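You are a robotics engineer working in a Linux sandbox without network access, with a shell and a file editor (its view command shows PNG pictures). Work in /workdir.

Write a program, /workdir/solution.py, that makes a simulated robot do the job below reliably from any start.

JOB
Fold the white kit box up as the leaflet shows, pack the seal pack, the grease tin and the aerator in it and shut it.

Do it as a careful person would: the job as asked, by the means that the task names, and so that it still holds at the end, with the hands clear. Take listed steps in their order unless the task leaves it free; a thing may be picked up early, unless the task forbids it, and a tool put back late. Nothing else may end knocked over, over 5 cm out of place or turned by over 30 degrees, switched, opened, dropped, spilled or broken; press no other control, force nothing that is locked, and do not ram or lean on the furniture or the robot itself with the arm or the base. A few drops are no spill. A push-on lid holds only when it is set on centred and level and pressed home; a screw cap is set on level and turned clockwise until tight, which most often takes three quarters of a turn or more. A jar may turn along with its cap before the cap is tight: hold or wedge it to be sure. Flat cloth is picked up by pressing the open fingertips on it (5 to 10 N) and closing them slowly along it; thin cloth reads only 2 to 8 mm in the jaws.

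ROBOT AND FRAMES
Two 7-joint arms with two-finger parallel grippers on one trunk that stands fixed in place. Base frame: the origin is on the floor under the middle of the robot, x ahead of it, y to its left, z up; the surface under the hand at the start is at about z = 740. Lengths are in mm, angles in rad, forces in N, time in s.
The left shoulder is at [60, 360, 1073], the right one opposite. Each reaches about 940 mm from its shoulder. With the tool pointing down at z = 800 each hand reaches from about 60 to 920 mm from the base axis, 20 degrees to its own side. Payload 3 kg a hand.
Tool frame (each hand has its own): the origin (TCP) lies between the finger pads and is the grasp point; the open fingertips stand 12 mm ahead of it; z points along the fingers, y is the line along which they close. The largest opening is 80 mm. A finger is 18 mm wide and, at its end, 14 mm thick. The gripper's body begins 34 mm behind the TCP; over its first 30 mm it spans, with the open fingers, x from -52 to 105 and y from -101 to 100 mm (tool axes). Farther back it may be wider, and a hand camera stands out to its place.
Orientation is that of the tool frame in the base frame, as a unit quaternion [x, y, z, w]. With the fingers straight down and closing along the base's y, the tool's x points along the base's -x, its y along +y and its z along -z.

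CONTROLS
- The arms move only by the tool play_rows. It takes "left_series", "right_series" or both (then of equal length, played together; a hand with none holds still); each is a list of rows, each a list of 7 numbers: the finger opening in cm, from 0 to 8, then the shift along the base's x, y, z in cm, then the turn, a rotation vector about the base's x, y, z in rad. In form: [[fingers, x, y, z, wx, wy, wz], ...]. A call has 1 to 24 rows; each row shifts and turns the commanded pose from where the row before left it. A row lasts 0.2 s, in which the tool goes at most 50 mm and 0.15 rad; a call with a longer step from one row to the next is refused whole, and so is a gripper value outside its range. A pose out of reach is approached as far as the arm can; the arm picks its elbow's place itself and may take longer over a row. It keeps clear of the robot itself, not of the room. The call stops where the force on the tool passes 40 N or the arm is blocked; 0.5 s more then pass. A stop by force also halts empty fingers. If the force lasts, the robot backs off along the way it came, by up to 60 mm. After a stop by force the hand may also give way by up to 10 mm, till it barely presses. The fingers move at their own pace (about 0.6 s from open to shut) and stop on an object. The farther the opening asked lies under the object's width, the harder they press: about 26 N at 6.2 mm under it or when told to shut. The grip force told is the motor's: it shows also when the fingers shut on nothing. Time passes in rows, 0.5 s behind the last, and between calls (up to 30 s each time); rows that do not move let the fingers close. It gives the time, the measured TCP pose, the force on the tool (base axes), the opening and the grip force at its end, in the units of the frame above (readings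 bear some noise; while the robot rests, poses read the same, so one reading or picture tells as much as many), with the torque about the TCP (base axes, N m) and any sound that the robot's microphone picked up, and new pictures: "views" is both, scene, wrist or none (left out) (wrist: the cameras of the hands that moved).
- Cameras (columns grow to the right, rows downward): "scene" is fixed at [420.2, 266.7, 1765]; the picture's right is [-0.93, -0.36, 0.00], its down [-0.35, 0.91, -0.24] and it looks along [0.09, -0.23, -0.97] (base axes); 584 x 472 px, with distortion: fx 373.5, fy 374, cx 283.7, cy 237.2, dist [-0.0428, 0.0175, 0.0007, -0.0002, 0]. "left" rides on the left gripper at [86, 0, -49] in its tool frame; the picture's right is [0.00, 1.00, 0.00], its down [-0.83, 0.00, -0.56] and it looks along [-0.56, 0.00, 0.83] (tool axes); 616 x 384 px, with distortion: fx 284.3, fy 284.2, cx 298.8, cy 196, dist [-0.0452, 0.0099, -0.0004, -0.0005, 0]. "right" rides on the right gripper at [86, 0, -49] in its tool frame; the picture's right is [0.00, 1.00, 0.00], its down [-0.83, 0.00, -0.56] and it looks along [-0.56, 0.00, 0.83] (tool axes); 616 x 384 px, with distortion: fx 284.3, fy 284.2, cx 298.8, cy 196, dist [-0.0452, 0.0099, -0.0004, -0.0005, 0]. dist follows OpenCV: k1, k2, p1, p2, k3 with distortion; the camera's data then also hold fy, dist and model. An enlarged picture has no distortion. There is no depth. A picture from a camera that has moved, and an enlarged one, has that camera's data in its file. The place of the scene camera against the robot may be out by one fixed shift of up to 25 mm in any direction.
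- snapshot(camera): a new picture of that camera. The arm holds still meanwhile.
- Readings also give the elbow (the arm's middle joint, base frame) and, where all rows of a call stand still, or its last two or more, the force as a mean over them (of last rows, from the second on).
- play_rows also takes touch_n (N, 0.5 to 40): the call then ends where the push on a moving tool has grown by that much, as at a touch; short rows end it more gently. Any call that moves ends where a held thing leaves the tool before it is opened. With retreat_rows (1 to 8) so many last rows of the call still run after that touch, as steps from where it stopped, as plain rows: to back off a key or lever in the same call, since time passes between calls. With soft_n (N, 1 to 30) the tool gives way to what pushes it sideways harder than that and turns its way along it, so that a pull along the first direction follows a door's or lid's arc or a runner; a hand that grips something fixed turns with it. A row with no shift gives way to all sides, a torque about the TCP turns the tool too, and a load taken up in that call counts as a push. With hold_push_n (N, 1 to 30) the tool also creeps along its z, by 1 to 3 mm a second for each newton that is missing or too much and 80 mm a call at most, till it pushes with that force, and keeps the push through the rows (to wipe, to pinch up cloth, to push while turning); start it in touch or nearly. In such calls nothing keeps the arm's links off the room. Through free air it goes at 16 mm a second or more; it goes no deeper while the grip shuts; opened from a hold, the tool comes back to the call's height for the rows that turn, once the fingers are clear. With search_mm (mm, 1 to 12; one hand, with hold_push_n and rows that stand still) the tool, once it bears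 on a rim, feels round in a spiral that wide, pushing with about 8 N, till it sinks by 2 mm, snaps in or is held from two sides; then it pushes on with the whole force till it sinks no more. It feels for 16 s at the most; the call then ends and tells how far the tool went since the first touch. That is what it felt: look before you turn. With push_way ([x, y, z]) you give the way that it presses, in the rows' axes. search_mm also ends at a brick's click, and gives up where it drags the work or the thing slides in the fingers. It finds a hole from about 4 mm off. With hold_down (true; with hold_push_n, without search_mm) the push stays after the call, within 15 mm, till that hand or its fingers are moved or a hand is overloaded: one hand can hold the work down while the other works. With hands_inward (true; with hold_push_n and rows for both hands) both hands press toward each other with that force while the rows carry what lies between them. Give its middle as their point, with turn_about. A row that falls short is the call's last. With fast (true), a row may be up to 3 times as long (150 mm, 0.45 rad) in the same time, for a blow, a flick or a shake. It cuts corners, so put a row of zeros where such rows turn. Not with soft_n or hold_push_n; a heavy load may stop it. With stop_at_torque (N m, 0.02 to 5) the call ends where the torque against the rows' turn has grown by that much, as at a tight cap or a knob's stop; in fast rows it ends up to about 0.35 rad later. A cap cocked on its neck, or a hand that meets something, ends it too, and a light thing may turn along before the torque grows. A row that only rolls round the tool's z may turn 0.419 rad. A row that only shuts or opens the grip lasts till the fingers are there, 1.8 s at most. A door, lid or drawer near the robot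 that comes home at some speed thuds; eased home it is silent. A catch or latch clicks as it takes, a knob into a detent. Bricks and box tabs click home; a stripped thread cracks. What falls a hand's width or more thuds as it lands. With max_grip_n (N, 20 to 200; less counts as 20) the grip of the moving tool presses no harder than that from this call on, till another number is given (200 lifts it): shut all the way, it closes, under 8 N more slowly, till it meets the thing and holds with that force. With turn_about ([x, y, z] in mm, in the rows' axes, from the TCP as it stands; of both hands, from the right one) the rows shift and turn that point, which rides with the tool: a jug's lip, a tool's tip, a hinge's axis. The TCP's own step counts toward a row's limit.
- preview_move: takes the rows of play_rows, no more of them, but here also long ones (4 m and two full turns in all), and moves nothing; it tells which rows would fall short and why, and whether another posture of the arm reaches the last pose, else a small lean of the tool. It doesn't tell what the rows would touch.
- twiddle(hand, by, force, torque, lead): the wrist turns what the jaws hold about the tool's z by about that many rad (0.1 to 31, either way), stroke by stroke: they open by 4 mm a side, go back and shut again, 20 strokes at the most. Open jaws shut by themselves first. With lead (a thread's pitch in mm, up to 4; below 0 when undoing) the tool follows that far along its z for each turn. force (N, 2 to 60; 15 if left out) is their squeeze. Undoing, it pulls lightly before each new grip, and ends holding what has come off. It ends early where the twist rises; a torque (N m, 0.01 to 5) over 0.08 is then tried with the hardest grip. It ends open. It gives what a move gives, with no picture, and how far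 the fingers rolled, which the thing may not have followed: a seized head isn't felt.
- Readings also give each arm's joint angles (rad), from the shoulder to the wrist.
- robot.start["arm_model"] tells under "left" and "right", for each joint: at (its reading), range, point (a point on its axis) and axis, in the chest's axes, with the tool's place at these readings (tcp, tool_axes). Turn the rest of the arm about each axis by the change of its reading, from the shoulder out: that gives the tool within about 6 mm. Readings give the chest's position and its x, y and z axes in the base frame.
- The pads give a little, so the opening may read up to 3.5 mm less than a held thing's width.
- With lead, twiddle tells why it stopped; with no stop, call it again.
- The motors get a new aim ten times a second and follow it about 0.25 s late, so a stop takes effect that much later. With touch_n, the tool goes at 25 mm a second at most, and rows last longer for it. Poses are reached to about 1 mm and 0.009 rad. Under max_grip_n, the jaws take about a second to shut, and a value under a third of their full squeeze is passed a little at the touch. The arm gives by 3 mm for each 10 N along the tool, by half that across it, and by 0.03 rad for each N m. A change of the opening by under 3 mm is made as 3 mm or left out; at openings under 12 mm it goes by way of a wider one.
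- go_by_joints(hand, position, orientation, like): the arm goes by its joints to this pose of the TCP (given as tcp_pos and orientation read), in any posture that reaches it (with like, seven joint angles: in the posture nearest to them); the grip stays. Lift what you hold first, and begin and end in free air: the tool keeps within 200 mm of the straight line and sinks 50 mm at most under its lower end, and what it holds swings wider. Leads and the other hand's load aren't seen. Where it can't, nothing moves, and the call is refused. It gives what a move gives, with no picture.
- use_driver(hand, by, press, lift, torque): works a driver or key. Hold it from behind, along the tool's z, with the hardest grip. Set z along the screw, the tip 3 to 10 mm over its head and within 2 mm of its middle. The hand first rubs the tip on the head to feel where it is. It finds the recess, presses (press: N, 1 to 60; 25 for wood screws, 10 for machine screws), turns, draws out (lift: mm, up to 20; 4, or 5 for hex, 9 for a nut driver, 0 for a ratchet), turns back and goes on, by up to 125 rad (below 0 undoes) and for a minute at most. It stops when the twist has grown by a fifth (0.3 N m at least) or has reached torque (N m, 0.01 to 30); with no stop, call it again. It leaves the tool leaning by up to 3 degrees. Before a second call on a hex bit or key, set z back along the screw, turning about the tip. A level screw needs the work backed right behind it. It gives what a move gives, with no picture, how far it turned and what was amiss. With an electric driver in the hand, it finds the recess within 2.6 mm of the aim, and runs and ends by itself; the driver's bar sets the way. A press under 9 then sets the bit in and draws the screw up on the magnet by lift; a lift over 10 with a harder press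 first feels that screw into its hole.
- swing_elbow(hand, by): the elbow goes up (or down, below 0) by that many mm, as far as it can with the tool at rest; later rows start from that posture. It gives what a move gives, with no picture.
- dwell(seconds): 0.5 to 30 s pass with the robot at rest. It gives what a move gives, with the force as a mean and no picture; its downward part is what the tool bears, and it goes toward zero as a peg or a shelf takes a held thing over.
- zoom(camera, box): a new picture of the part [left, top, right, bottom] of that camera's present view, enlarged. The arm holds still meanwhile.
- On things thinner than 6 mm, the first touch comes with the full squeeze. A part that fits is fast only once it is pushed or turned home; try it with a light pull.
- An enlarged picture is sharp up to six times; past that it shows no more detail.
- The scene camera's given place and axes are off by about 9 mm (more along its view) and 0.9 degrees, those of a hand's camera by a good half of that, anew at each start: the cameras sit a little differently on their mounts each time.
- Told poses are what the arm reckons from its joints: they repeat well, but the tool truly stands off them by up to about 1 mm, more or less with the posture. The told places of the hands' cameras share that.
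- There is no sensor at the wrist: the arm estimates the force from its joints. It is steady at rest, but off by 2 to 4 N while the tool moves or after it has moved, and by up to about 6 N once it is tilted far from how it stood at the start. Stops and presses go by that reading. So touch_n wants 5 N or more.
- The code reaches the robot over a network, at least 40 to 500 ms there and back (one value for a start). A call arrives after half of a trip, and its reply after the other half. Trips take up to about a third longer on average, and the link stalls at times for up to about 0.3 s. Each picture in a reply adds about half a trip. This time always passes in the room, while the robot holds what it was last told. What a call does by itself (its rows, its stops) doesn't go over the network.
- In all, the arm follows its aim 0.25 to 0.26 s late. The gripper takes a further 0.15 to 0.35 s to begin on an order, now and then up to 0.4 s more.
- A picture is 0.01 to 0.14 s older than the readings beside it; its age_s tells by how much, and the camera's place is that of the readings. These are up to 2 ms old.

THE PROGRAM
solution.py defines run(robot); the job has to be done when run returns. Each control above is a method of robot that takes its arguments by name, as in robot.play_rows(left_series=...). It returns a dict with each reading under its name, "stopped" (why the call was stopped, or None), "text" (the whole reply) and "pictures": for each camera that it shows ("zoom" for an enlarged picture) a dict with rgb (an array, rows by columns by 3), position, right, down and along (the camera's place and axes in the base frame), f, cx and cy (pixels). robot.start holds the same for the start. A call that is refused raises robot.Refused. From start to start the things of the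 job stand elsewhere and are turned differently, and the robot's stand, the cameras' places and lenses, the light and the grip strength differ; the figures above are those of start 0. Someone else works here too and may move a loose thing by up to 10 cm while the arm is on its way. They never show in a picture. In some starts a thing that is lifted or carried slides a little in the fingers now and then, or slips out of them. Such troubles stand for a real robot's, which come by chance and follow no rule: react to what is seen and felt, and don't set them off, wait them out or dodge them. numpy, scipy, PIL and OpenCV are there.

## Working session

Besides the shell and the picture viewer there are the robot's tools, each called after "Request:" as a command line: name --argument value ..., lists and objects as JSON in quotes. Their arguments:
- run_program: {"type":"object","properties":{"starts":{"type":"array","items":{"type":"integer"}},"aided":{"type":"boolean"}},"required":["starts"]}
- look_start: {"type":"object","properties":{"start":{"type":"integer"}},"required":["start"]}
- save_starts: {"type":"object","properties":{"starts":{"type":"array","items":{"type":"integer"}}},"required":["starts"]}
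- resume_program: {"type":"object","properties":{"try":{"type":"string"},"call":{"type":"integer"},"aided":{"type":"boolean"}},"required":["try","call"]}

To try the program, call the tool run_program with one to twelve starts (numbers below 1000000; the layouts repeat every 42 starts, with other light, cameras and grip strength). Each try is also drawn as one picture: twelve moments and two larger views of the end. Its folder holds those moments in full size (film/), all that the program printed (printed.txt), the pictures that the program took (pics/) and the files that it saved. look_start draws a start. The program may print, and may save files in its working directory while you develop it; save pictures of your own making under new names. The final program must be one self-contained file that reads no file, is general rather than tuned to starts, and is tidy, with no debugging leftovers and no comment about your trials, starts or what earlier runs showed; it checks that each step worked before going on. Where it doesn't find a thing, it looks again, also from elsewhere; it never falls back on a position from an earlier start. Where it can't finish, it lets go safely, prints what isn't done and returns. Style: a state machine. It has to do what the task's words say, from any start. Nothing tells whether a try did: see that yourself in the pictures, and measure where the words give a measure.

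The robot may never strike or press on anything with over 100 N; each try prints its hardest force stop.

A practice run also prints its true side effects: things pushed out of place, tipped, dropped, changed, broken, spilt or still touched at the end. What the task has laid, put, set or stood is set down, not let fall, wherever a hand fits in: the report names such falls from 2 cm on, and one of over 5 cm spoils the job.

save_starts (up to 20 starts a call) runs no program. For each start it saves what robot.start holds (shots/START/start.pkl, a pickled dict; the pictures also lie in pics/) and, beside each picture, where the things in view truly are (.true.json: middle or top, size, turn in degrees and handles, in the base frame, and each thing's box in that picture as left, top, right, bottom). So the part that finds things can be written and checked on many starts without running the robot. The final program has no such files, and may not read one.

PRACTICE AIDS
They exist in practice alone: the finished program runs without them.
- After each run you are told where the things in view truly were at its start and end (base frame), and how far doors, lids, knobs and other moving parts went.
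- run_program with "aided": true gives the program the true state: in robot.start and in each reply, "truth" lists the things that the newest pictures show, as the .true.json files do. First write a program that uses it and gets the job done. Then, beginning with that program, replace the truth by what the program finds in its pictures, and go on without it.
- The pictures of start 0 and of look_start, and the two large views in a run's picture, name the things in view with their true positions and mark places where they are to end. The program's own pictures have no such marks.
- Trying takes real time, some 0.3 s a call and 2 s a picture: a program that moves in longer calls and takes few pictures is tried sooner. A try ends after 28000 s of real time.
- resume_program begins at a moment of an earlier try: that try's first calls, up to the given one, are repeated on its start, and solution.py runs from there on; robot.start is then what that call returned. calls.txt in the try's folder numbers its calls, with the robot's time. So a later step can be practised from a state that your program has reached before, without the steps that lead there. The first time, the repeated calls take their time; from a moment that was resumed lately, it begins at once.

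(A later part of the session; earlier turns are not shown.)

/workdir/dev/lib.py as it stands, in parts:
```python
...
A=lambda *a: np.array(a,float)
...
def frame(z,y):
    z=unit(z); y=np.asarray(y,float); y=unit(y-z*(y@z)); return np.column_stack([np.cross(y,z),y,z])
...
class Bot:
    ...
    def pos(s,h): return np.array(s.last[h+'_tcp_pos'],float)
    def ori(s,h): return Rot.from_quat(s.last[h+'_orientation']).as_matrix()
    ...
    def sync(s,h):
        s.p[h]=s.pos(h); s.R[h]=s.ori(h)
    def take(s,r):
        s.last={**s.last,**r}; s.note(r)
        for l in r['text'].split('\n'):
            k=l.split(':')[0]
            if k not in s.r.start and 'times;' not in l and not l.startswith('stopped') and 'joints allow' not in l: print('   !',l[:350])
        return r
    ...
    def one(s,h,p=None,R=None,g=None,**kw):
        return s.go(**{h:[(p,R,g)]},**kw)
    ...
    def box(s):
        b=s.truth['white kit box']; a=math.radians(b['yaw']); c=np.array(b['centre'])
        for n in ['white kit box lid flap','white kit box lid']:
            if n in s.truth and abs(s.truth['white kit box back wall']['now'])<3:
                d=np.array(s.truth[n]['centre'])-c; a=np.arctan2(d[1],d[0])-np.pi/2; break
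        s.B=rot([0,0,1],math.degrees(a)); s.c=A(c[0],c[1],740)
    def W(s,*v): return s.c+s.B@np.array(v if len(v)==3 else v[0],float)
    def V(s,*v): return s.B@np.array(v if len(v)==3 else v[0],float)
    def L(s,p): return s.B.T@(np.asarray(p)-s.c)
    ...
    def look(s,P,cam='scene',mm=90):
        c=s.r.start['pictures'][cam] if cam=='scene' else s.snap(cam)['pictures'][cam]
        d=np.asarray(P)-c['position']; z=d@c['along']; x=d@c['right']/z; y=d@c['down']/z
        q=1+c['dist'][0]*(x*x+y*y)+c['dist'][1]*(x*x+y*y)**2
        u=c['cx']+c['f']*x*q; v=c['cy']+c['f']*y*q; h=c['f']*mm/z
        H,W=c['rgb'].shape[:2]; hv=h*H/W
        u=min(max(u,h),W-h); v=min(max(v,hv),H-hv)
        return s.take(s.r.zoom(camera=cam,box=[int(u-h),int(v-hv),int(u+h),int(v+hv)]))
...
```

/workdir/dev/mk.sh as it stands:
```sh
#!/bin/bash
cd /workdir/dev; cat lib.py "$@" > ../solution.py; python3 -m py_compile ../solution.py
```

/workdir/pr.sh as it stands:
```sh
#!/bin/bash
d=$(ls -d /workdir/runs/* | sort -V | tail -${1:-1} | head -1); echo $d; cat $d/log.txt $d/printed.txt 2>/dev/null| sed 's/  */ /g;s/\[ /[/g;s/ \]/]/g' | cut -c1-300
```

```bash
cd /workdir; cat dev/e8.py; cat dev/e5.py; ls runs; ls runs/019_start16; ls shots/16 shots/16/pics; cat shots/16/pics/000_scene.true.json | head -c 6000
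```

```text
def run(robot):
    b=Bot(robot); b.box()
    R0=b.B@rot([0,0,1],180)@DOWN
    RL=R0; RR=R0
    oL=RL@A(-9,0,12.5); oR=RR@A(9,0,12.5)
    Y=0
    def both(x,z): return dict(left=(b.W(x,Y,z)-oL,),right=(b.W(-x,Y,z)-oR,))
    def path(pts): return dict(left=[(b.W(x,Y,z)-oL,) for x,z in pts],right=[(b.W(-x,Y,z)-oR,) for x,z in pts])
    def arc(a,r): return (91.5+r*math.cos(math.radians(a)),r*math.sin(math.radians(a)))
    b.go(right=(b.W(-146,Y,100)-oR,RR,50))
    b.go(left=(b.W(146,Y,100)-oL,RL,50))
    b.go(**both(146,10))
    b.go(**both(146,-1.5),step=6); b.rep('down')
    b.go(**both(140-7,-1),step=4); b.rep('sq')
    b.go(**both(140-7,6),step=4); b.rep('up')
    d=14
    b.go(**both(140-d,6),step=4); b.rep('sq')
    ang=lambda: b.truth['white kit box right side']['now']
    for a in(16,24,32,40,50,60,70,80):
        b.go(**path([arc(q,48.4-d) for q in(a-4,a)])); b.rep(f'lift {a}')
        if a>20 and ang()<4: return
        if a>=40: d-=1.5
    b.snap()
    b.go(**both(*arc(75,70))); b.rep('rel')
    b.take(robot.dwell(seconds=5)); b.rep('5s')
def run(robot):
    b=Bot(robot); b.box()
    RR=frame(b.V(0,-0.35,-1),b.V(-1,0,0)); 
    if (RR[:,0]@b.V(0,1,0))<0: RR=frame(RR[:,2],-RR[:,1])
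    RL=frame(b.V(-0.045,0,-1),b.V(1,0,0))
    if (RL[:,0]@b.V(0,1,0))>0: RL=frame(RL[:,2],-RL[:,1])
    sg=np.sign(RL[:,1]@b.V(1,0,0))
    off=RL@A(0,40*sg,12)   # outer pad's lower edge
    Y=-40
    b.go(left=(b.W(150,Y,80)-off,RL,80),right=(b.W(-10,55,80),RR,80))
    b.one('right',b.W(-10,55,25))
    b.one('right',b.W(-10,55,3),step=4); b.rep('hold')
    ang=lambda: b.truth['white kit box right side']['now']
    def hx():
        t=b.truth['white kit box right side']; p=b.L(t['pivot']); ax=b.B.T@np.array(t['axis']); return p[0]+(Y-p[1])*ax[0]/ax[1]
    def arc(a,r): return b.W(hx()+r*math.cos(math.radians(a)),Y,r*math.sin(math.radians(a)))-off
    d=9
    b.go(left=[(b.W(146,Y,20)-off,),(b.W(146,Y,6)-off,)])
    b.one('left',b.W(146,Y,0)-off); b.rep('down')
    for k in range(2): b.one('left',arc(0,48.4-d),step=5); b.rep(f'push {d}')
    for a in(8,16,24,32,40,50,60,70,80):
        b.go(left=[(arc(q,48.4-d),) for q in(a-4,a)]); b.rep(f'lift {a} {b.L(b.pos("left")+b.ori("left")@A(0,40*sg,12))} {hx():.1f}')
        if a>10 and ang()<4: return
    b.one('left',arc(70,65)); b.rep('rel')
    b.take(robot.dwell(seconds=3)); b.rep('3s')
    if ang()<12: return
    b.go(left=[(b.W(148,Y,50)-off,),(b.W(148,Y,4)-off,)],step=10)
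    for x,z in((130,5),(120,15),(105,25),(85,25)):
        b.one('left',b.W(x,Y,z)-off); b.rep(f'x{x} z{z}')
    b.one('left',b.W(135,Y,15)-off); b.rep('rel')
    b.take(robot.dwell(seconds=5)); b.rep('5s')
    for x,z in((70,25),(60,20),(55,12),(50,8)):
        b.go(left=[(b.W(100,Y,25)-off,),(b.W(x,Y,z)-off,)],step=10); b.rep(f'x{x} z{z}')
        b.go(left=[(b.W(95,Y,25)-off,),(b.W(130,Y,20)-off,)],step=10); b.rep('rel')
        b.take(robot.dwell(seconds=5)); b.rep('5s')
    b.take(robot.dwell(seconds=30)); b.snap(); b.rep('35s')
004_start6
005_start16
006_start16
007_start16
008_start16
009_start16
010_start16
011_start16
012_start16
013_start16
014_start16
015_start16
016_start16
017_start16
018_start16
019_start16
calls.txt
film
film.png
log.txt
pics
printed.txt
solution.py
shots/16:
pics
start.pkl

shots/16/pics:
000_left.json
000_left.png
000_left.true.json
000_right.json
000_right.png
000_right.true.json
000_scene.json
000_scene.png
000_scene.true.json
{"time_s": 0.0, "things": [{"name": "white kit box", "centre": [595.0, 16.0, 741.0], "size": [183.0, 193.0, 3.0], "yaw": 179.0, "tilt": 0, "foot_top_z": [740.0, 743.0], "box": [162, 240, 259, 280]}, {"name": "seal pack", "centre": [482.0, 419.0, 750.0], "size": [70.0, 45.0, 20.0], "yaw": -103.0, "tilt": 0, "foot_top_z": [740.0, 760.0], "box": [258, 357, 300, 406]}, {"name": "white kit box inside", "top": [595.0, 14.0, 743.0], "size": [156.0, 156.0], "yaw": 179.0}, {"name": "grease tin", "centre": [461.0, 301.0, 750.0], "size": [48.0, 48.0, 20.0], "yaw": -56.0, "tilt": 0, "foot_top_z": [740.0, 760.0], "box": [274, 317, 304, 344]}, {"name": "aerator", "centre": [447.0, -335.0, 749.0], "size": [24.0, 24.0, 19.0], "yaw": -102.0, "tilt": 0, "foot_top_z": [740.0, 759.0], "box": [274, 196, 283, 205]}, {"name": "white kit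 box back wall", "centre": [592.0, -105.0, 741.0], "moves": "turns", "axis": [-1.0, 0.02, 0.0], "pivot": [593.0, -81.0, 741.0], "now": -0.0, "shut_open": [90.0, 0.0], "box": [178, 231, 260, 240]}, {"name": "white kit box right back ear", "centre": [477.0, -102.0, 741.0], "handles": [[481.0, -122.0, 741.0]], "moves": "turns", "axis": [-1.0, 0.02, 0.0], "pivot": [477.0, -75.0, 741.0], "now": 0.0, "shut_open": [90.0, 0.0], "box": [261, 230, 279, 240]}, {"name": "white kit box right side", "centre": [480.0, 18.0, 741.0], "moves": "turns", "axis": [0.02, 1.0, 0.0], "pivot": [504.0, 18.0, 741.0], "now": 0.0, "shut_open": [90.0, 0.0], "box": [258, 240, 284, 279]}, {"name": "white kit box lid", "centre": [590.0, -221.0, 741.0], "moves": "turns", "axis": [-1.0, 0.02, 0.0], "pivot": [592.0, -129.0, 741.0], "now": 0.0, "shut_open": [90.0, 0.0], "box": [183, 206, 259, 232]}, {"name": "white kit box left back ear", "centre": [708.0, -107.0, 741.0], "handles": [[698.0, -128.0, 741.0]], "moves": "turns", "axis": [-1.0, 0.02, 0.0], "pivot": [709.0, -80.0, 741.0], "now": 0.0, "shut_open": [90.0, 0.0], "box": [157, 231, 180, 241]}, {"name": "white kit box right lid wing", "centre": [484.0, -221.0, 741.0], "handles": [[470.0, -232.0, 741.0]], "moves": "turns", "axis": [0.02, 1.0, 0.0], "pivot": [503.0, -219.0, 741.0], "now": 0.0, "shut_open": [90.0, 0.0], "box": [258, 207, 274, 231]}, {"name": "white kit box left side", "centre": [711.0, 13.0, 741.0], "moves": "turns", "axis": [-0.02, -1.0, 0.0], "pivot": [687.0, 13.0, 741.0], "now": 0.0, "shut_open": [90.0, 0.0], "box": [136, 241, 178, 280]}, {"name": "white kit box left lid wing", "centre": [695.0, -226.0, 741.0], "handles": [[708.0, -238.0, 741.0]], "moves": "turns", "axis": [-0.02, -1.0, 0.0], "pivot": [677.0, -223.0, 741.0], "now": 0.0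, "shut_open": [90.0, 0.0], "box": [170, 207, 193, 232]}, {"name": "white kit box front wall", "centre": [598.0, 136.0, 741.0], "moves": "turns", "axis": [1.0, -0.02, 0.0], "pivot": [598.0, 112.0, 741.0], "now": -0.0, "shut_open": [90.0, 0.0], "box": [156, 279, 259, 294]}, {"name": "white kit box right front ear", "centre": [483.0, 141.0, 741.0], "handles": [[488.0, 163.0, 741.0]], "moves": "turns", "axis": [1.0, -0.02, 0.0], "pivot": [481.0, 112.0, 741.0], "now": -0.0, "shut_open": [90.0, 0.0], "box": [260, 279, 284, 296]}, {"name": "white kit box lid flap", "centre": [587.0, -332.0, 741.0], "handles": [[587.0, -344.0, 741.0]], "moves": "turns", "axis": [-1.0, 0.02, 0.0], "pivot": [587.0, -312.0, 741.0], "now": 0.0, "shut_open": [90.0, 0.0], "box": [196, 201, 257, 206]}]}
```

View /workdir/start0/pics/000_scene.png

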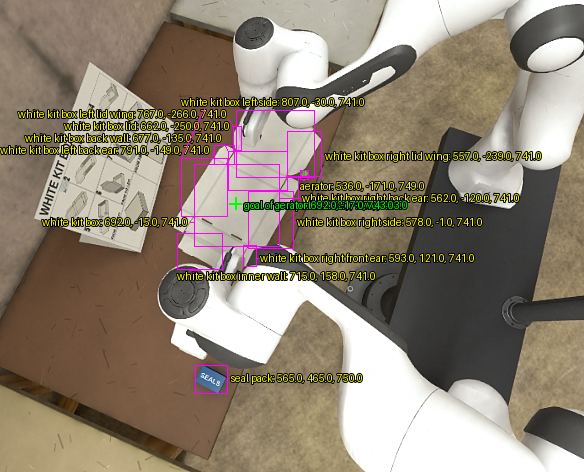

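```bash
cd /workdir; ls -R start0 pics | head -40; cat runs/019_start16/log.txt; cat runs/019_start16/printed.txt; cat dev/ortho.py dev/lay.py
```

```text
pics:

start0:
pics

start0/pics:
000_left.json
000_left.png
000_right.json
000_right.png
000_scene.json
000_scene.png
[down] t=8 l:[155.    1.1  12.7] F[ 2.2 -3.   6.4] g50 r:[-154.5    0.    12.4] F[0.6 0.5 3.9] g50 |  | box [0. 0. 1.] 179.0 0
[sq] t=9 l:[148.5   1.   13. ] F[17.3 -5.2 11.5] g50 r:[-147.2    2.1   13.5] F[-16.9  -0.9  -0.3] g50 |  | box [1. 1. 2.] 178.0 0
[up] t=10 l:[148.4   1.2  15.1] F[14.1 -1.1 -0.3] g50 r:[-147.3    1.7   20.7] F[-15.3  -0.6  -0.6] g50 | bw=-1 | box [1. 1. 7.] 178.0 1
[sq] t=11 l:[148.3   1.7  13.3] F[30.4 -0.4 -1.3] g50 r:[-146.5    3.8   24.5] F[-31.3  -1.5   0.3] g50 |  | box [0.9 3.  8. ] 178.0 2
[lift 16] t=13 l:[147.8   1.8  15.5] F[33.9 -0.6 -1.9] g50 r:[-146.7    4.1   28.9] F[-33.9  -1.6   1.2] g50 | rs=3 | box [ 0.9  3.  10. ] 178.0 3
[lift 24] t=14 l:[132.3   1.7  25.9] F[ 0.3 -1.3  0. ] g50 r:[-131.8   -0.    26.5] F[ 0.  -0.8 -1.4] g50 | lbe=1 ls=1 | box [-11.1   4.7   2. ] 177.0 0
import numpy as np,json,cv2,glob,sys
def load(f):
    c=json.load(open(f.replace('.png','.json'))); c={k:(np.array(v) if isinstance(v,list) else v) for k,v in c.items()}
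    c['rgb']=cv2.imread(f); return c
def project(c,P):
    d=P-c['position']; z=d@c['along']; x=d@c['right']/z; y=d@c['down']/z
    if 'dist' in c:
        k1,k2,p1,p2,k3=c['dist']; r=x*x+y*y; q=1+k1*r+k2*r*r+k3*r**3
        x,y=x*q+2*p1*x*y+p2*(r+2*x*x),y*q+p1*(r+2*y*y)+2*p2*x*y
    return c['cx']+c['f']*x,c['cy']+c.get('fy',c['f'])*y
def ortho(c,cen,yaw,xr,yr,s,z):
    X,Y=np.meshgrid(np.arange(xr[0],xr[1],1/s),np.arange(yr[0],yr[1],1/s),indexing='ij')
    a=np.radians(yaw); P=np.stack([cen[0]+X*np.cos(a)-Y*np.sin(a),cen[1]+X*np.sin(a)+Y*np.cos(a),0*X+z],-1)
    u,v=project(c,P)
    im=cv2.remap(c['rgb'],u.astype('f4'),v.astype('f4'),cv2.INTER_LINEAR)
    h,w=c['rgb'].shape[:2]
    return im,(u>1)&(u<w-2)&(v>1)&(v<h-2)
from ortho import *
tiles=[]
for s in map(int,sys.argv[1:]):
    c=load(f'/workdir/shots/{s}/pics/000_scene.png')
    im,m=ortho(c,(0,0),0,(250,1200),(-850,850),0.33,740)
    for cam in('left','right'):
        i2,m2=ortho(load(f'/workdir/shots/{s}/pics/000_{cam}.png'),(0,0),0,(250,1200),(-850,850),0.33,740)
        im[m2&~m]=i2[m2&~m]
    im=np.ascontiguousarray(im[::-1,::-1])
    for x in range(300,1200,100):
        r=int((1200-x)*.33); cv2.line(im,(0,r),(8,r),(0,255,255)); cv2.putText(im,str(x),(8,r+3),0,0.3,(0,255,255))
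    for y in range(-800,850,200):
        r=int((850-y)*.33); cv2.line(im,(r,0),(r,8),(0,255,255)); cv2.putText(im,str(y),(r-10,18),0,0.3,(0,255,255))
    cv2.putText(im,str(s),(520,300),0,0.7,(0,255,255),2)
    tiles.append(im)
cv2.imwrite('/workdir/m0.png',np.vstack([np.hstack(tiles[i:i+3]) for i in range(0,len(tiles),3)]))
```

```bash
cd /workdir; for k in 6 5 4 3 2; do ./pr.sh $k | cut -c1-210; done; cat dev/e6.py
```

```text
/workdir/runs/014_start16
[hold] t=7 l:[111.4 -39.6 95.1] F[0.1 -0.3 -1.4] g80 r:[-10.3 54.5 17.2] F[9.1 5. 30.6] g80 | | box [-1. -0. 1.] 179.0 0
[down] t=9 l:[107.4 -39.6 15.8] F[1.2 -1.8 1.9] g80 r:[-10.6 54.4 17.2] F[7.6 4.4 29.8] g80 | | box [-1. -0. 1.] 179.0 0
[push 19] t=11 l:[89.3 -40.5 14.6] F[18.9 -5.1 6.6] g80 r:[-16.2 56.1 17.2] F[-5.4 3. 25.6] g80 | | box [-9. 1.8 1.] 177.0 0
[lift 10 [126.5 -41.7 6.4]] t=12 l:[87.1 -41.3 20.1] F[15.5 -4.4 -2.5] g80 r:[-17.1 56.2 17.1] F[-7.5 2.7 25.7] g80 | rs=6 | box [-10.1 2.8 1.] 177.0 0
[lift 20 [124.4 -42. 13.9]] t=13 l:[85. -41.6 27.6] F[14.7 -4.9 -3.2] g80 r:[-17.6 56.2 17.1] F[-8.7 2.2 25.2] g80 | rs=15 | box [-11.1 2.7 1.] 176.0 0
[lift 30 [118.8 -40.1 24.8]] t=14 l:[79.5 -40.2 39.] F[1.5 0.5 -0.3] g80 r:[-17.6 56.2 17.1] F[-8.1 2.3 25.6] g80 | rs=2 | box [-11.1 2.7 1.] 176.0 0
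[lift 40 [117.4 -39.9 31.7]] t=15 l:[78.1 -40. 46.] F[0.7 -1.5 -1.3] g80 r:[-17.5 56.1 17.1] F[-7.7 2.4 25.9] g80 | rs=2 | box [-11.1 2.7 1.] 176.0 0
[lift 50 [114.8 -39.8 37.6]] t=17 l:[75.5 -39.9 51.9] F[-0.5 -1.3 1.] g80 r:[-17.4 56. 17.1] F[-7.1 2.4 26.6] g80 | rs=2 | box [-11.1 2.7 1.] 176.0 0
[lift 60 [111.6 -39.8 42.9]] t=18 l:[72.3 -39.8 57.2] F[-0.1 0.6 -0.6] g80 r:[-17.3 56. 17.1] F[-7.1 2.4 26.4] g80 | rs=2 | box [-11.1 2.7 1.] 176.0 0
[rel] t=19 l:[84.9 -40. 71.1] F[-0.3 -3.1 0.5] g80 r:[-17.3 55.9 17.1] F[-7.1 2.4 26.3] g80 | rs=2 | box [-11.1 2.7 1.] 176.0 0
[3s] t=22 l:[85.1 -40. 71.3] F[-0.2 -2.8 0.] g80 r:[-17. 55.8 17.1] F[-6.5 2.1 26.3] g80 | rs=2 | box [-11. 1.7 1.] 176.0 0
/workdir/runs/015_start16
[hold] t=11 l:[159.6 -0.4 52.7] F[0.8 0.9 1.4] g40 r:[-55.3 -1.2 16.2] F[5.6 4.1 18.8] g80 | | box [-1. -0. 1.] 179.0 0
[down] t=13 l:[155.2 -0.1 12.7] F[1.8 -1.8 2.2] g40 r:[-55.5 -1.3 16.2] F[4.7 3.6 18.] g80 | | box [-1. -0. 1.] 179.0 0
[push 11] t=15 l:[145.4 0.2 13.1] F[9.2 -1.1 3.9] g40 r:[-56.8 -1.6 16.2] F[-0. 1.2 16.] g80 | | box [-3. -0.1 1.] 179.0 0
[lift 10 [135.5 -0.7 4.8]] t=16 l:[144.5 -0.7 17.4] F[6.3 0.1 -2.8] g40 r:[-57.4 -1.8 16.1] F[-2. 0.2 15.1] g80 | rs=4 | box [-3. -1.1 1.] 178.0 0
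[lift 20 [135.4 -0.8 4.8]] t=17 l:[144.4 -0.8 17.4] F[6.7 -0. -3.1] g40 r:[-57.4 -1.8 16.1] F[-1.8 0.2 15.7] g80 | rs=4 | box [-3. -1.1 1.] 178.0 0
[lift 30 [135.4 -0.8 4.9]] t=18 l:[144.4 -0.8 17.5] F[6.7 0.2 -3.1] g40 r:[-57.4 -1.8 16.1] F[-1.9 0.2 15.6] g80 | rs=4 | box [-3. -1.1 1.] 178.0 0
[lift 40 [135.3 -0.8 4.9]] t=19 l:[144.3 -0.8 17.5] F[6.4 0.1 -2.9] g40 r:[-57.5 -1.8 16.1] F[-2. 0.3 15.5] g80 | rs=4 | box [-3. -1.1 1.] 178.0 0
[lift 50 [135.3 -0.8 4.9]] t=20 l:[144.3 -0.8 17.5] F[6.4 -0.1 -3.1] g40 r:[-57.5 -1.8 16.1] F[-2.1 -0. 15.4] g80 | rs=4 | box [-3. -1.1 1.] 178.0 0
[lift 60 [135.3 -0.8 4.9]] t=21 l:[144.3 -0.8 17.5] F[6.5 0.1 -3.] g40 r:[-57.5 -1.8 16.1] F[-2.2 0. 15.6] g80 | rs=4 | box [-3. -1.1 1.] 178.0 0
[lift 70 [135.3 -0.8 4.9]] t=22 l:[144.3 -0.8 17.5] F[6.2 0.1 -3.1] g40 r:[-57.6 -1.8 16.1] F[-2.3 0. 15.5] g80 | rs=4 | box [-4. -1.1 1.] 178.0 0
[lift 80 [135.2 -0.8 4.9]] t=23 l:[144.2 -0.8 17.5] F[6.3 0.1 -3.1] g40 r:[-57.6 -1.8 16.1] F[-2.2 -0.1 15.5] g80 | rs=4 | box [-4. -1.1 1.] 178.0 0
[lift 90 [135.2 -0.8 4.9]] t=24 l:[144.2 -0.8 17.5] F[6.1 0.1 -3.2] g40 r:[-57.6 -1.8 16.1] F[-2.4 -0.1 15.4] g80 | rs=4 | box [-4. -1.1 1.] 178.0 0
[rel] t=25 l:[153.3 -0.8 45.9] F[0.9 0.9 -0.9] g40 r:[-57.6 -1.8 16.1] F[-2. 0.4 16.1] g80 | rs=1 | box [-4. -1.1 1.] 178.0 0
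[3s] t=29 l:[153. -1. 46.] F[1. 0.3 -0.9] g40 r:[-57.6 -1.8 16.1] F[-2.3 0.1 15.6] g80 | rs=1 | box [-4. -1.1 1.] 178.0 0
/workdir/runs/016_start16
clock: 17.2
left_tcp_pos: [450.4, 20.1, 757.3]
left_orientation: [0.013, 1.0, 0.001, -0.003]
left_contact_force: [-6.7, 0.2, -3.1]
left_torque: [-0.23, -0.04, 0.24]
left_finger_gap: 40.0
left_finger_force: 0.1
left_joint angles: [0.609, 0.536, 0.087, 2.286, -0.133, 0.328, 0.782]
left_elbow: [246.0, 220.9, 1303.0]
left hand out of reach, approached as far as the arm can: row 2 (row 2: the arm would meet the other arm; short by 3.0 mm and 0.0 rad)
right_tcp_pos: [652.6, 16.6, 756.1]
right_orientation: [0.998, -0.021, -0.064, -0.001]
right_contact_force: [1.8, -0.2, 15.7]
right_torque: [-0.11, 0.01, -0.06]
right_finger_gap: 80.0
right_finger_force: 0.0
right_joint angles: [0.237, 1.026, 0.414, 1.377, -0.361, 0.929, -2.379]
right_elbow: [353.0, -255.0, 1171.9]
left joints allow a turn about the tool's z of: [0.0, -0.698]
chest position: [-0.4, -0.1, 1073.0]
chest axes: [[1.0, 0.0, 0.0004], [0.0, 1.0, 0.0], [-0.0004, 0.0, 1.0]]
left hand would fall short: row 1, 2, 3, 4, 5 (row 1: the arm would meet the other arm; short by 6.0 mm and 0.0 rad; no clear posture reaches the last pose from here; it does with the tool turned by [-0.262, 0.
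dict_keys(['stopped', 'text', 'left hand would fall short', 'truth', 'pictures'])
clock: 18.5
left_tcp_pos: [450.4, 20.1, 757.4]
left_orientation: [0.013, 1.0, 0.001, -0.003]
left_contact_force: [-6.5, 0.1, -3.0]
left_torque: [-0.23, -0.03, 0.24]
left_finger_gap: 40.0
left_finger_force: 0.0
left_joint angles: [0.609, 0.536, 0.087, 2.286, -0.133, 0.328, 0.782]
left_elbow: [246.0, 220.9, 1303.0]
left hand out of reach, approached as far as the arm can: row 1 (row 1: the arm would meet the other arm; short by 6.0 mm and 0.0 rad)
right_tcp_pos: [652.7, 16.6, 756.1]
right_orientation: [0.998, -0.021, -0.064, -0.001]
right_contact_force: [2.0, 0.0, 15.5]
right_torque: [-0.12, 0.01, -0.06]
right_finger_gap: 80.0
right_finger_force: 0.1
right_joint angles: [0.237, 1.026, 0.414, 1.377, -0.361, 0.929, -2.379]
right_elbow: [353.0, -255.0, 1171.9]
left joints allow a turn about the tool's z of: [0.0, -0.698]
chest position: [-0.4, -0.1, 1073.0]
chest axes: [[1.0, 0.0, 0.0004], [0.0, 1.0, 0.0], [-0.0004, 0.0, 1.0]]
/workdir/runs/017_start16
[hold] t=9 l:[159.4 20.7 52.4] F[0.8 -1. 1.4] g40 r:[-45.3 30.2 17.4] F[5.5 3.8 21.1] g60 | | box [-1. -0. 1.] 179.0 0
[down] t=11 l:[155.6 20.9 12.8] F[2.7 0.2 4.8] g40 r:[-45.5 30.1 17.4] F[4.4 3.3 20.5] g60 | | box [-1. -0. 1.] 179.0 0
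 ! left hand out of reach, approached as far as the arm can: row 1 (row 1: the arm would meet the other arm; short by 4.0 mm and 0.0 rad)
[push 11] t=12 l:[155.7 20.9 12.8] F[2.6 0.3 5.] g40 r:[-45.6 30.1 17.4] F[4.4 3.3 20.7] g60 | | box [-1. -0. 1.] 179.0 0
[lift 10 [145.4 20.5 5.7]] t=14 l:[154.4 20.5 18.2] F[1.8 -1.5 0.8] g40 r:[-45.6 30. 17.4] F[4.9 3.7 21.4] g60 | | box [-1. -0. 1.] 179.0 0
 ! left hand out of reach, approached as far as the arm can: row 1 (row 1: the arm would meet the other arm; short by 3.0 mm and 0.0 rad)
[lift 20 [145.6 20.4 5.9]] t=15 l:[154.6 20.4 18.4] F[2.1 -1.7 1.] g40 r:[-45.7 30. 17.4] F[4.3 3.3 20.8] g60 | | box [-1. -0. 1.] 179.0 0
/workdir/runs/018_start16
[hold] t=7 l:[111.7 -39.5 93.7] F[0.3 -0.8 -1.7] g80 r:[-10.8 54.9 17.2] F[7.5 5.1 32.6] g80 | | box [-1. -0. 1.] 179.0 0
[down] t=9 l:[106.8 -39.4 14.9] F[0.3 -1.9 1.9] g80 r:[-11.1 54.8 17.2] F[6.4 4.4 32.] g80 | | box [-1. -0. 1.] 179.0 0
[push 9] t=11 l:[95.2 -40. 14.7] F[12.9 -3.3 5.2] g80 r:[-12.9 55. 17.2] F[1.6 3.2 30.1] g80 | | box [-4. -0.1 1.] 178.0 0
[push 9] t=12 l:[93.5 -40.3 14.6] F[15.6 -4.1 6.2] g80 r:[-14. 55.2 17.2] F[-1.3 2.5 28.5] g80 | | box [-5. 0.9 1.] 178.0 0
[lift 8 [130.2 -41.4 3.3] 83.4] t=13 l:[90.7 -41. 16.6] F[15. -3.5 -2.4] g80 r:[-15.8 55.6 17.1] F[-4.4 2. 27.8] g80 | rs=2 | box [-8. 0.8 1.] 177.0 0
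[lift 16 [127.9 -42. 7.5] 81.0] t=14 l:[88.3 -41.5 20.7] F[16.3 -4.2 -2.1] g80 r:[-16.8 55.8 17.2] F[-7.2 1.9 27.] g80 | rs=8 | box [-9. 0.8 1.] 177.0 0
[lift 24 [116.9 -40. 16.4] 77.2] t=15 l:[77.4 -39.9 30.1] F[0.5 -0.5 -0.9] g80 r:[-17.8 56.6 17.2] F[-8.5 3.2 26.] g79 | | box [-12.1 2.7 1.] 176.0 0
def run(robot):
    b=Bot(robot); b.box()
    RL=b.B@rot([0,0,1],180)@DOWN
    RR=frame(b.V(0,-0.4,-1),b.V(1,0,0)); 
    if (RR[:,0]@b.V(0,1,0))<0: RR=frame(RR[:,2],-RR[:,1])
    off=RL@A(-9,0,12.5)   # inner lower edge
    Y=20
    b.go(right=[(A(560,-100,900),rot([0,0,1],90)@DOWN,80),(b.W(-45,30,80),RR,60)])
    b.go(left=(b.W(150,Y,40)-off,RL,40),right=(b.W(-45,30,25),))
    b.one('right',b.W(-45,30,6),step=4); b.rep('hold')
    ang=lambda: b.truth['white kit box right side']['now']
    def arc(a,r): return b.W(91.5+r*math.cos(math.radians(a)),Y,r*math.sin(math.radians(a)))-off
    d=11
    b.one('left',b.W(146,Y,-1.5)-off,step=8); b.rep('down')
    b.one('left',b.W(140-d,Y,-1)-off,step=5); b.rep(f'push {d}')
    for a in(10,20,30,40,50,60,70,80,90):
        b.go(left=[(arc(q,48.4-d),) for q in(a-5,a)]); b.rep(f'lift {a} {b.L(b.pos("left")+b.ori("left")@A(-9,0,12.5))}')
        if a>10 and ang()<4: return
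    b.one('left',arc(80,65)); b.rep('rel')
    b.take(robot.dwell(seconds=3)); b.rep('3s')
    if ang()<12: return
    b.go(left=[(b.W(148,Y,50)-off,),(b.W(148,Y,4)-off,)],step=10)
    for x,z in((120,15),(105,25),(88,25)):
        b.one('left',b.W(x,Y,z)-off); b.rep(f'x{x} z{z}')
    b.one('left',b.W(135,Y,15)-off); b.rep('rel')
    b.take(robot.dwell(seconds=5)); b.rep('5s')
    b.one('right',b.W(-45,30,25)); b.one('right',b.W(-45,90,25)); b.one('right',b.W(-45,90,10),step=4); Y=-40
    for x,z in((75,25),(62,22),(55,15),(50,8)):
        b.go(left=[(b.W(100,Y,25)-off,),(b.W(x,Y,z)-off,)],step=10); b.rep(f'x{x} z{z}')
        b.go(left=[(b.W(95,Y,35)-off,),(b.W(130,Y,20)-off,)],step=10); b.rep('rel')
        b.take(robot.dwell(seconds=5)); b.rep('5s')
    b.take(robot.dwell(seconds=30)); b.snap(); b.rep('35s')
```

```bash
cd /workdir; cat > dev/e9.py <<'E'
def run(robot):
    b=Bot(robot); b.box(); h='left'
    ang=lambda: b.truth['white kit box right side']['now']
    def pose(phi,X,Z,g,Y=0):
        f=math.radians(phi); s=sg
        R=frame(b.V(math.sin(f),0,-math.cos(f)),b.V(s,0,0))
        return b.W(X,Y,Z)-R@A(0,-s*(g/2+14),12.5),R
    sg=1 if b.V(1,0,0)[0]*1>0 else -1
    sg=1 if frame([0,0,-1],b.V(1,0,0))[:,0]@A(0,1,0)>0 else -1
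    def tq(): return b.B.T@np.array(b.last[h+'_torque'])*100
    def rep(t): b.rep(t+f' T{tq()} gf{b.last[h+"_finger_force"]}')
    b.one('right',A(550,-400,1000))
    for P,N in((10,20),(13,30),(13,45)):
        b.box()
        b.one(h,*pose(-1,49,40,80),80)
        b.one(h,*pose(-1,49,8,80),80)
        b.one(h,*pose(-1,49,3-P,80),80,step=4); rep('press')
        b.one(h,*pose(-1,49,3-P,77),0,max_grip_n=N); b.one(h); rep('squeeze')
        ok=True
        for phi in(2,5,8,12,16,20):
            g=b.last[h+'_finger_gap']
            b.one(h,*pose(phi,49,3-P,max(g,70)),0,turn=0.02); rep(f'roll {phi}')
            if b.last[h+'_finger_gap']<50 : break
        b.look(b.W(100,0,20),mm=130)
        b.one(h,g=80); b.one(h,b.pos(h)+A(0,0,60)); b.take(robot.dwell(seconds=2)); rep('rel')
        if ang()>15: break
E
dev/mk.sh e9.py
```

```text
(no output)
```

Request:
run_program --starts '[16]' --aided true

```text
start 16: the program ran to its end; ended at 53 s after 31 calls; force stops 1, the hardest at 40 N; side effects: none; picture: runs/020_start16/film.png
truly, at the start (base frame, mm): white kit box middle [595.0, 16.0, 741.0], turned 179.0 degrees; seal pack middle [482.0, 419.0, 750.0], turned -103.0 degrees; white kit box inside top [595.0, 14.0, 743.0], turned 179.0 degrees; grease tin middle [461.0, 301.0, 750.0], turned -56.0 degrees; aerator middle [447.0, -335.0, 749.0], turned -102.0 degrees; white kit box back wall middle [592.0, -105.0, 741.0], turned to -0.0 degrees (shut 90.0, open 0.0); white kit box right back ear middle [477.0, -102.0, 741.0], turned to 0.0 degrees (shut 90.0, open 0.0); white kit box right side middle [480.0, 18.0, 741.0], turned to 0.0 degrees (shut 90.0, open 0.0); white kit box lid middle [590.0, -221.0, 741.0], turned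 to 0.0 degrees (shut 90.0, open 0.0); white kit box left back ear middle [708.0, -107.0, 741.0], turned to 0.0 degrees (shut 90.0, open 0.0); white kit box right lid wing middle [484.0, -221.0, 741.0], turned to 0.0 degrees (shut 90.0, open 0.0); white kit box left side middle [711.0, 13.0, 741.0], turned to 0.0 degrees (shut 90.0, open 0.0); white kit box left lid wing middle [695.0, -226.0, 741.0], turned to 0.0 degrees (shut 90.0, open 0.0); white kit box front wall middle [598.0, 136.0, 741.0], turned to -0.0 degrees (shut 90.0, open 0.0); white kit box right front ear middle [483.0, 141.0, 741.0], turned to -0.0 degrees (shut 90.0, open 0.0); white kit box lid flap middle [587.0, -332.0, 741.0], turned to 0.0 degrees (shut 90.0, open 0.0)
truly, at the end (base frame, mm): white kit box middle [717.0, 0.0, 742.0], turned 173.0 degrees; seal pack middle [482.0, 419.0, 750.0], turned -103.0 degrees; white kit box inside top [717.0, -2.0, 743.0], turned 173.0 degrees; grease tin middle [461.0, 301.0, 750.0], turned -56.0 degrees; aerator middle [447.0, -335.0, 749.0], turned -102.0 degrees; white kit box right side middle [602.0, 14.0, 742.0], turned to 0.0 degrees (shut 90.0, open 0.0); white kit box right back ear middle [588.0, -105.0, 742.0], turned to 0.4 degrees (shut 90.0, open 0.0); white kit box right front ear middle [617.0, 136.0, 742.0], turned to 1.1 degrees (shut 90.0, open 0.0); white kit box back wall middle [702.0, -120.0, 742.0], turned to -0.0 degrees (shut 90.0, open 0.0); white kit box front wall middle [732.0, 120.0, 742.0], turned to 0.0 degrees (shut 90.0, open 0.0); white kit box wall top middle [735.0, 147.0, 742.0], turned to -0.0 degrees (shut 90.0, open 0.0); white kit box inner wall middle [738.0, 174.0, 742.0], turned to -0.0 degrees (shut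 90.0, open 0.0); white kit box right lid wing middle [583.0, -225.0, 742.0], turned to 0.0 degrees (shut 90.0, open 0.0); white kit box left side middle [832.0, -14.0, 742.0], turned to -0.0 degrees (shut 90.0, open 0.0); white kit box lid middle [688.0, -234.0, 742.0], turned to 0.0 degrees (shut 90.0, open 0.0); white kit box lid flap middle [675.0, -345.0, 742.0], turned to 0.0 degrees (shut 90.0, open 0.0)
truly, parts that move: white kit box back wall turns from 90 (shut) to 0 (open) degrees: -0 at the start, -0 to -0 on the way, -0 at the end; white kit box right back ear turns from 90 (shut) to 0 (open) degrees: 0 at the start, 0 to 0.4 on the way, 0.4 at the end; white kit box right side turns from 90 (shut) to 0 (open) degrees: 0 at the start, -0.1 to 0 on the way, 0 at the end; white kit box lid turns from 90 (shut) to 0 (open) degrees: 0 at the start, 0 to 0 on the way, 0 at the end; white kit box left back ear turns from 90 (shut) to 0 (open) degrees: 0 at the start, 0 to 0.4 on the way, 0.3 at the end; white kit box right lid wing turns from 90 (shut) to 0 (open) degrees: 0 at the start, 0 to 0 on the way, 0 at the end; white kit box left side turns from 90 (shut) to 0 (open) degrees: 0 at the start, 0 to 0 on the way, -0 at the end; white kit box left lid wing turns from 90 (shut) to 0 (open) degrees: 0 at the start, 0 to 0 on the way, 0 at the end
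```

```bash
cd /workdir; ./pr.sh | sed 's/ r:\[[^|]*|/|/'
```

```text
/workdir/runs/020_start16
[press T[31.4 24.7 39.] gf0.1] t=8 l:[102.6 1.2 14.2] F[6.8 -6.6 22.4] g80| | box [-1. 1. 1.] 179.0 0
 ! left_mean force: [-1.78, 0.85, 3.9]
 ! right_mean force: [0.64, -0.34, 0.04]
[squeeze T[28. 1.6 6.] gf0.1] t=15 l:[101.8 2.4 15.8] F[4.8 0.1 5.7] g0| | box [-35.1 2.2 2.] 176.0 0
[roll 2 T[33.9 5.8 14.] gf0.1] t=16 l:[97.2 1.4 16.5] F[1.4 -1. -1.] g0| | box [-37.1 2.1 2.] 176.0 0
 ! left_mean force: [-0.87, 0.16, -1.49]
 ! right_mean force: [0.82, -0.42, 0.29]
 ! left_mean force: [-1.46, -0.13, -0.68]
 ! right_mean force: [0.37, 0.36, 0.65]
[rel T[2.5 21.1 4.] gf0.0] t=22 l:[96.8 3.6 87.1] F[1.4 0.1 -0.7] g80| | box [-38.1 3.1 2.] 176.0 0
[press T[19.9 -10.5 18.] gf0.1] t=26 l:[102.6 2. 14.7] F[2.4 -3.3 6.7] g80| | box [0. 0. 1.] 176.0 0
 ! left_mean force: [-1.86, -0.75, 1.14]
 ! right_mean force: [0.27, 0.1, 0.21]
[squeeze T[12.4 -5. 6.] gf33.1] t=30 l:[100.1 2.4 15.8] F[1.8 1.5 2.5] g0| | box [-37.3 2.1 2.] 173.0 0
[roll 2 T[2.2 23.2 6.] gf33.2] t=31 l:[95.9 3. 17.2] F[1.7 0.7 -0.6] g0| | box [-37.4 3.1 2.] 173.0 0
 ! left_mean force: [-0.69, 0.68, -1.27]
 ! right_mean force: [0.32, 0.45, 0.37]
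 ! left_mean force: [-1.5, 0.91, 0.41]
 ! right_mean force: [0.26, 0.55, 0.38]
[rel T[22.9 2.8 2.] gf0.2] t=38 l:[94.3 5.1 90.6] F[1.6 -0.9 0.3] g80| | box [-37.4 3.1 2.] 173.0 0
[press T[15.1 -15.2 11.] gf0.1] t=41 l:[101. 2.5 15.5] F[-0.1 -0.2 0.7] g80| | box [0. 0. 2.] 173.0 0
 ! stops so far: 1, the hardest at 40 N
STOP: stopped in row 1 (left hand): the force on the tool passed its limit at 40 N (the readings are from after the stop); the commanded pose is now the measured one
 ! left_mean force: [-0.46, 0.6, -0.55]
 ! right_mean force: [0.45, 0.06, -0.32]
 ! stops so far: 1, the hardest at 40 N
[squeeze T[18.4 -1.6 8.] gf33.3] t=45 l:[100.4 3.3 16.3] F[0.6 -0.4 -0.7] g0| rfe=1 | box [-38.2 -1. 2.] 173.0 0
 ! stops so far: 1, the hardest at 40 N
[roll 2 T[18.2 -0.6 12.] gf33.1] t=46 l:[98. 3.7 15.5] F[13. -0.1 25.7] g0| rfe=1 | box [-39.3 -0.1 2.] 173.0 0
 ! left_mean force: [-1.78, -0.93, 2.15]
 ! right_mean force: [0.45, 0.88, -0.76]
 ! stops so far: 1, the hardest at 40 N
 ! stops so far: 1, the hardest at 40 N
 ! left_mean force: [-0.49, 1.07, -0.37]
 ! right_mean force: [0.26, 0.97, -0.79]
 ! stops so far: 1, the hardest at 40 N
[rel T[20.3 6.7 22.] gf0.0] t=53 l:[98. 3.3 76.] F[0.7 -0.9 -0.4] g80| rfe=1 | box [-47.4 -0.1 2.] 173.0 0
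```

```bash
cd /workdir; head -12 runs/020_start16/calls.txt | cut -c1-260; sed -i "s/and 'joints allow' not in l:/and 'joints allow' not in l and 'mean force' not in l and 'stops so far' not in l:/" dev/lib.py
cat > dev/e9.py <<'E'
def run(robot):
    b=Bot(robot); b.box(); h='left'
    ang=lambda: b.truth['white kit box right side']['now']
    def pose(phi,X,Z,g,Y=0):
        f=math.radians(phi); s=sg
        R=frame(b.V(math.sin(f),0,-math.cos(f)),b.V(s,0,0))
        return b.W(X,Y,Z)-R@A(0,-s*(g/2+14),12.5),R
    sg=1 if frame([0,0,-1],b.V(1,0,0))[:,0]@A(0,1,0)>0 else -1
    def tq(): return b.B.T@np.array(b.last[h+'_torque'])*100
    def rep(t): b.rep(t+f' T{tq()} gf{b.last[h+"_finger_force"]}')
    b.one('right',A(550,-400,1000))
    for P,p0 in((11,0.5),(12,1.5)):
        b.box()
        b.one(h,*pose(p0,49,40,80),80)
        b.one(h,*pose(p0,49,8,80),80); rep('above')
        b.one(h,*pose(p0,49,3-P,80),80,step=4); rep('press')
        b.one(h); rep('still')
        for g in(76,72):
            b.one(h,*pose(p0,49,3-P,g),g); rep(f'g{g}')
        for phi,g in((3,72),(5,68),(8,68),(12,65),(16,65),(20,62)):
            b.one(h,*pose(phi,49,3-P,g),g,turn=0.02); rep(f'roll {phi}')
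            if phi>7 and ang()<2: break
        b.look(b.W(100,0,20),mm=130)
        b.one(h,g=80); b.one(h,b.p[h]+A(0,0,60)); b.take(robot.dwell(seconds=2)); rep('rel'); b.sync(h)
        if ang()>15: break
E
dev/mk.sh e9.py
cat > pl.sh <<'E'
#!/bin/bash
/workdir/pr.sh $1 | sed 's/ r:\[[^|]*|/|/'
E
chmod +x pl.sh
```

```text
1 2.2 s play_rows
2 5.6 s play_rows
3 6.5 s play_rows
4 8.1 s play_rows
5 9.5 s play_rows
6 14.6 s play_rows
7 15.9 s play_rows
8 16.2 s zoom
9 18.1 s play_rows
10 19.2 s play_rows
11 22.0 s dwell
12 23.2 s play_rows
```

Request:
run_program --starts '[16]' --aided true

```text
start 16: the program ran to its end; ended at 41 s after 27 calls; force stops 2, the hardest at 40 N; side effects: none; picture: runs/021_start16/film.png
truly, at the start (base frame, mm): white kit box middle [595.0, 16.0, 741.0], turned 179.0 degrees; seal pack middle [482.0, 419.0, 750.0], turned -103.0 degrees; white kit box inside top [595.0, 14.0, 743.0], turned 179.0 degrees; grease tin middle [461.0, 301.0, 750.0], turned -56.0 degrees; aerator middle [447.0, -335.0, 749.0], turned -102.0 degrees; white kit box back wall middle [592.0, -105.0, 741.0], turned to -0.0 degrees (shut 90.0, open 0.0); white kit box right back ear middle [477.0, -102.0, 741.0], turned to 0.0 degrees (shut 90.0, open 0.0); white kit box right side middle [480.0, 18.0, 741.0], turned to 0.0 degrees (shut 90.0, open 0.0); white kit box lid middle [590.0, -221.0, 741.0], turned to 0.0 degrees (shut 90.0, open 0.0); white kit box left back ear middle [708.0, -107.0, 741.0], turned to 0.0 degrees (shut 90.0, open 0.0); white kit box right lid wing middle [484.0, -221.0, 741.0], turned to 0.0 degrees (shut 90.0, open 0.0); white kit box left side middle [711.0, 13.0, 741.0], turned to 0.0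 degrees (shut 90.0, open 0.0); white kit box left lid wing middle [695.0, -226.0, 741.0], turned to 0.0 degrees (shut 90.0, open 0.0); white kit box front wall middle [598.0, 136.0, 741.0], turned to -0.0 degrees (shut 90.0, open 0.0); white kit box right front ear middle [483.0, 141.0, 741.0], turned to -0.0 degrees (shut 90.0, open 0.0); white kit box lid flap middle [587.0, -332.0, 741.0], turned to 0.0 degrees (shut 90.0, open 0.0)
truly, at the end (base frame, mm): white kit box middle [611.0, 12.0, 742.0], turned 178.0 degrees; seal pack middle [482.0, 419.0, 750.0], turned -103.0 degrees; white kit box inside top [611.0, 10.0, 743.0], turned 178.0 degrees; grease tin middle [461.0, 301.0, 750.0], turned -56.0 degrees; aerator middle [447.0, -335.0, 749.0], turned -102.0 degrees; white kit box right side middle [495.0, 16.0, 742.0], turned to 0.0 degrees (shut 90.0, open 0.0); white kit box right front ear middle [499.0, 138.0, 742.0], turned to 0.0 degrees (shut 90.0, open 0.0); white kit box right back ear middle [491.0, -104.0, 742.0], turned to 0.8 degrees (shut 90.0, open 0.0); white kit box front wall middle [615.0, 133.0, 742.0], turned to 0.0 degrees (shut 90.0, open 0.0); white kit box back wall middle [607.0, -109.0, 741.0], turned to -0.0 degrees (shut 90.0, open 0.0); white kit box wall top middle [616.0, 160.0, 742.0], turned to -0.0 degrees (shut 90.0, open 0.0); white kit box inner wall middle [617.0, 187.0, 742.0], turned to -0.0 degrees (shut 90.0, open 0.0); white kit box left side middle [726.0, 8.0, 742.0], turned to 0.0 degrees (shut 90.0, open 0.0); white kit box right lid wing middle [497.0, -224.0, 742.0], turned to 0.0 degrees (shut 90.0, open 0.0); white kit box left front ear middle [730.0, 130.0, 742.0], turned to 0.0 degrees (shut 90.0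, open 0.0); white kit box left back ear middle [722.0, -112.0, 742.0], turned to 0.0 degrees (shut 90.0, open 0.0)
truly, parts that move: white kit box back wall turns from 90 (shut) to 0 (open) degrees: -0 at the start, -0 to -0 on the way, -0 at the end; white kit box right back ear turns from 90 (shut) to 0 (open) degrees: 0 at the start, 0 to 0.8 on the way, 0.8 at the end; white kit box right side turns from 90 (shut) to 0 (open) degrees: 0 at the start, 0 to 0.4 on the way, 0 at the end; white kit box lid turns from 90 (shut) to 0 (open) degrees: 0 at the start, 0 to 0 on the way, 0 at the end; white kit box left back ear turns from 90 (shut) to 0 (open) degrees: 0 at the start, 0 to 0 on the way, 0 at the end; white kit box right lid wing turns from 90 (shut) to 0 (open) degrees: 0 at the start, 0 to 0 on the way, 0 at the end; white kit box left side turns from 90 (shut) to 0 (open) degrees: 0 at the start, 0 to 0 on the way, 0 at the end; white kit box left lid wing turns from 90 (shut) to 0 (open) degrees: 0 at the start, 0 to 0 on the way, 0 at the end
```

```bash
cd /workdir; ./pl.sh
```

```text
/workdir/runs/021_start16
[above T[5.9 3.1 26.] gf0.1] t=6 l:[103.4 0.7 21.5] F[1.2 0. -0.1] g80| | box [0. 0. 1.] 179.0 0
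[press T[42. 88. 38.] gf0.1] t=8 l:[102.3 1.2 14.9] F[8.3 -7. 20.8] g79| | box [-1. 1. 1.] 179.0 0
[still T[43. 87. 40.] gf0.1] t=9 l:[102.3 1.3 14.8] F[7.8 -6.7 20.3] g79| | box [-1. 1. 1.] 179.0 0
[g76 T[21.8 94.5 31.] gf0.1] t=10 l:[101.1 1.4 14.7] F[7.1 -4.3 19.7] g76| | box [-1. 1. 1.] 179.0 0
STOP: stopped in row 1 (left hand): the force on the tool passed its limit at 40 N (the readings are from after the stop); the commanded pose is now the measured one
[g72 T[39.6 19.9 5.] gf1.5] t=12 l:[99.2 1. 14.8] F[1.3 -2.2 -0.2] g75| | box [-5. 1.9 2.] 178.0 0
[roll 3 T[27.1 83.6 26.] gf0.0] t=13 l:[97.7 1.9 16.6] F[7.9 -4.5 19.3] g71| | box [-5. 1.9 1.] 179.0 0
[roll 5 T[22. 88.5 18.] gf0.0] t=15 l:[95.3 2.2 18.1] F[9.4 -3.2 18.3] g67| | box [-5. 1.9 1.] 179.0 0
[roll 8 T[33.5 63.8 26.] gf0.2] t=16 l:[94. 2. 20.] F[7.1 -2.9 18.4] g67| | box [-5. 1.9 1.] 179.0 0
[rel T[3.3 -10.9 13.] gf0.0] t=23 l:[95.6 0.6 71.4] F[-1. -0. -0.2] g80| | box [-10. 1.8 2.] 178.0 0
[above T[12.9 -16.4 7.] gf0.0] t=25 l:[102.5 0.4 21.7] F[0.9 0.4 -0.9] g80| | box [0. 0. 2.] 178.0 0
[press T[7.9 78.5 20.] gf0.0] t=27 l:[101.5 0.8 15.3] F[8.2 -5.4 23.8] g79| | box [-1.1 0.9 1.] 178.0 0
[still T[10. 76.6 21.] gf0.0] t=28 l:[101.5 0.8 15.2] F[7.7 -5.3 23.1] g79| | box [-1.1 0.9 1.] 178.0 0
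[g76 T[1.7 82.2 11.] gf1.3] t=29 l:[98.8 1.6 15.4] F[7.9 -4.2 23.] g76| | box [-2. 0.9 1.] 178.0 0
[g72 T[4.8 81.4 20.] gf17.2] t=30 l:[97.2 2. 15.3] F[9.7 -3.2 23.1] g76| | box [-3.1 1.8 1.] 178.0 0
STOP: stopped in row 2 (left hand): the force on the tool passed its limit at 40 N (the readings are from after the stop); the commanded pose is now the measured one
[roll 3 T[21.7 -12.9 8.] gf0.0] t=32 l:[96.3 2.7 16.] F[0.4 -0.6 2.5] g72| rbe=1 | box [-3.1 1.8 1.] 178.0 0
[roll 5 T[6.9 78.5 8.] gf0.0] t=34 l:[94.3 1.6 17.6] F[6.1 -1.8 22.3] g67| rbe=1 | box [-2.1 1.9 1.] 178.0 0
[roll 8 T[0.2 74.1 9.] gf0.1] t=35 l:[93.4 1.7 19.6] F[5.4 -0.8 20.9] g67| rbe=1 | box [-2.1 1.9 1.] 178.0 0
[rel T[8.1 18.4 12.] gf0.0] t=41 l:[95.3 -0.3 69.1] F[1.4 -1. 0.2] g80| rbe=1 | box [-6.1 1.7 2.] 178.0 0
```

```bash
cd /workdir; cat > dev/e9.py <<'E'
def run(robot):
    b=Bot(robot); b.box(); h='left'
    ang=lambda: b.truth['white kit box right side']['now']
    def pose(phi,X,Z,g,Y=0):
        f=math.radians(phi); s=sg
        R=frame(b.V(math.sin(f),0,-math.cos(f)),b.V(s,0,0))
        return b.W(X,Y,Z)-R@A(0,-s*(g/2+14),12.5),R
    sg=1 if frame([0,0,-1],b.V(1,0,0))[:,0]@A(0,1,0)>0 else -1
    def tq(): return b.B.T@np.array(b.last[h+'_torque'])*100
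    def rep(t):
        R=b.ori(h); g=b.last[h+'_finger_gap']
        b.rep(t+f' Ty{tq()[1]:.0f} gf{b.last[h+"_finger_force"]} o{b.L(b.pos(h)+R@A(0,sg*g/2,12.5))}')
    b.one('right',A(550,-400,1000))
    for P,p0,g1 in((11,-1,72),(13,-1,70),(11,-1,73)):
        b.box()
        b.one(h,*pose(p0,49,40,80),80)
        b.one(h,*pose(p0,49,8,80),80)
        b.one(h,*pose(p0,49,3-P,80),80,step=4); rep('press')
        for g in(76,g1):
            b.one(h,*pose(p0,49,3-P,76),g); rep(f'g{g}')
        for phi,g in((0,g1),(1.5,g1),(3,g1),(5,g1),(8,g1),(12,g1-3),(16,g1-3),(20,g1-6)):
            r=b.one(h,*pose(phi,49,3-P,76),g,turn=0.02); rep(f'roll {phi}')
            if phi>4 and ang()<2 or r['stopped']: break
        b.look(b.W(100,0,20),mm=130)
        b.one(h,g=80); b.one(h,b.p[h]+A(0,0,60)); b.take(robot.dwell(seconds=2)); rep('rel'); b.sync(h)
        if ang()>15: break
E
dev/mk.sh e9.py
```

```text
(no output)
```

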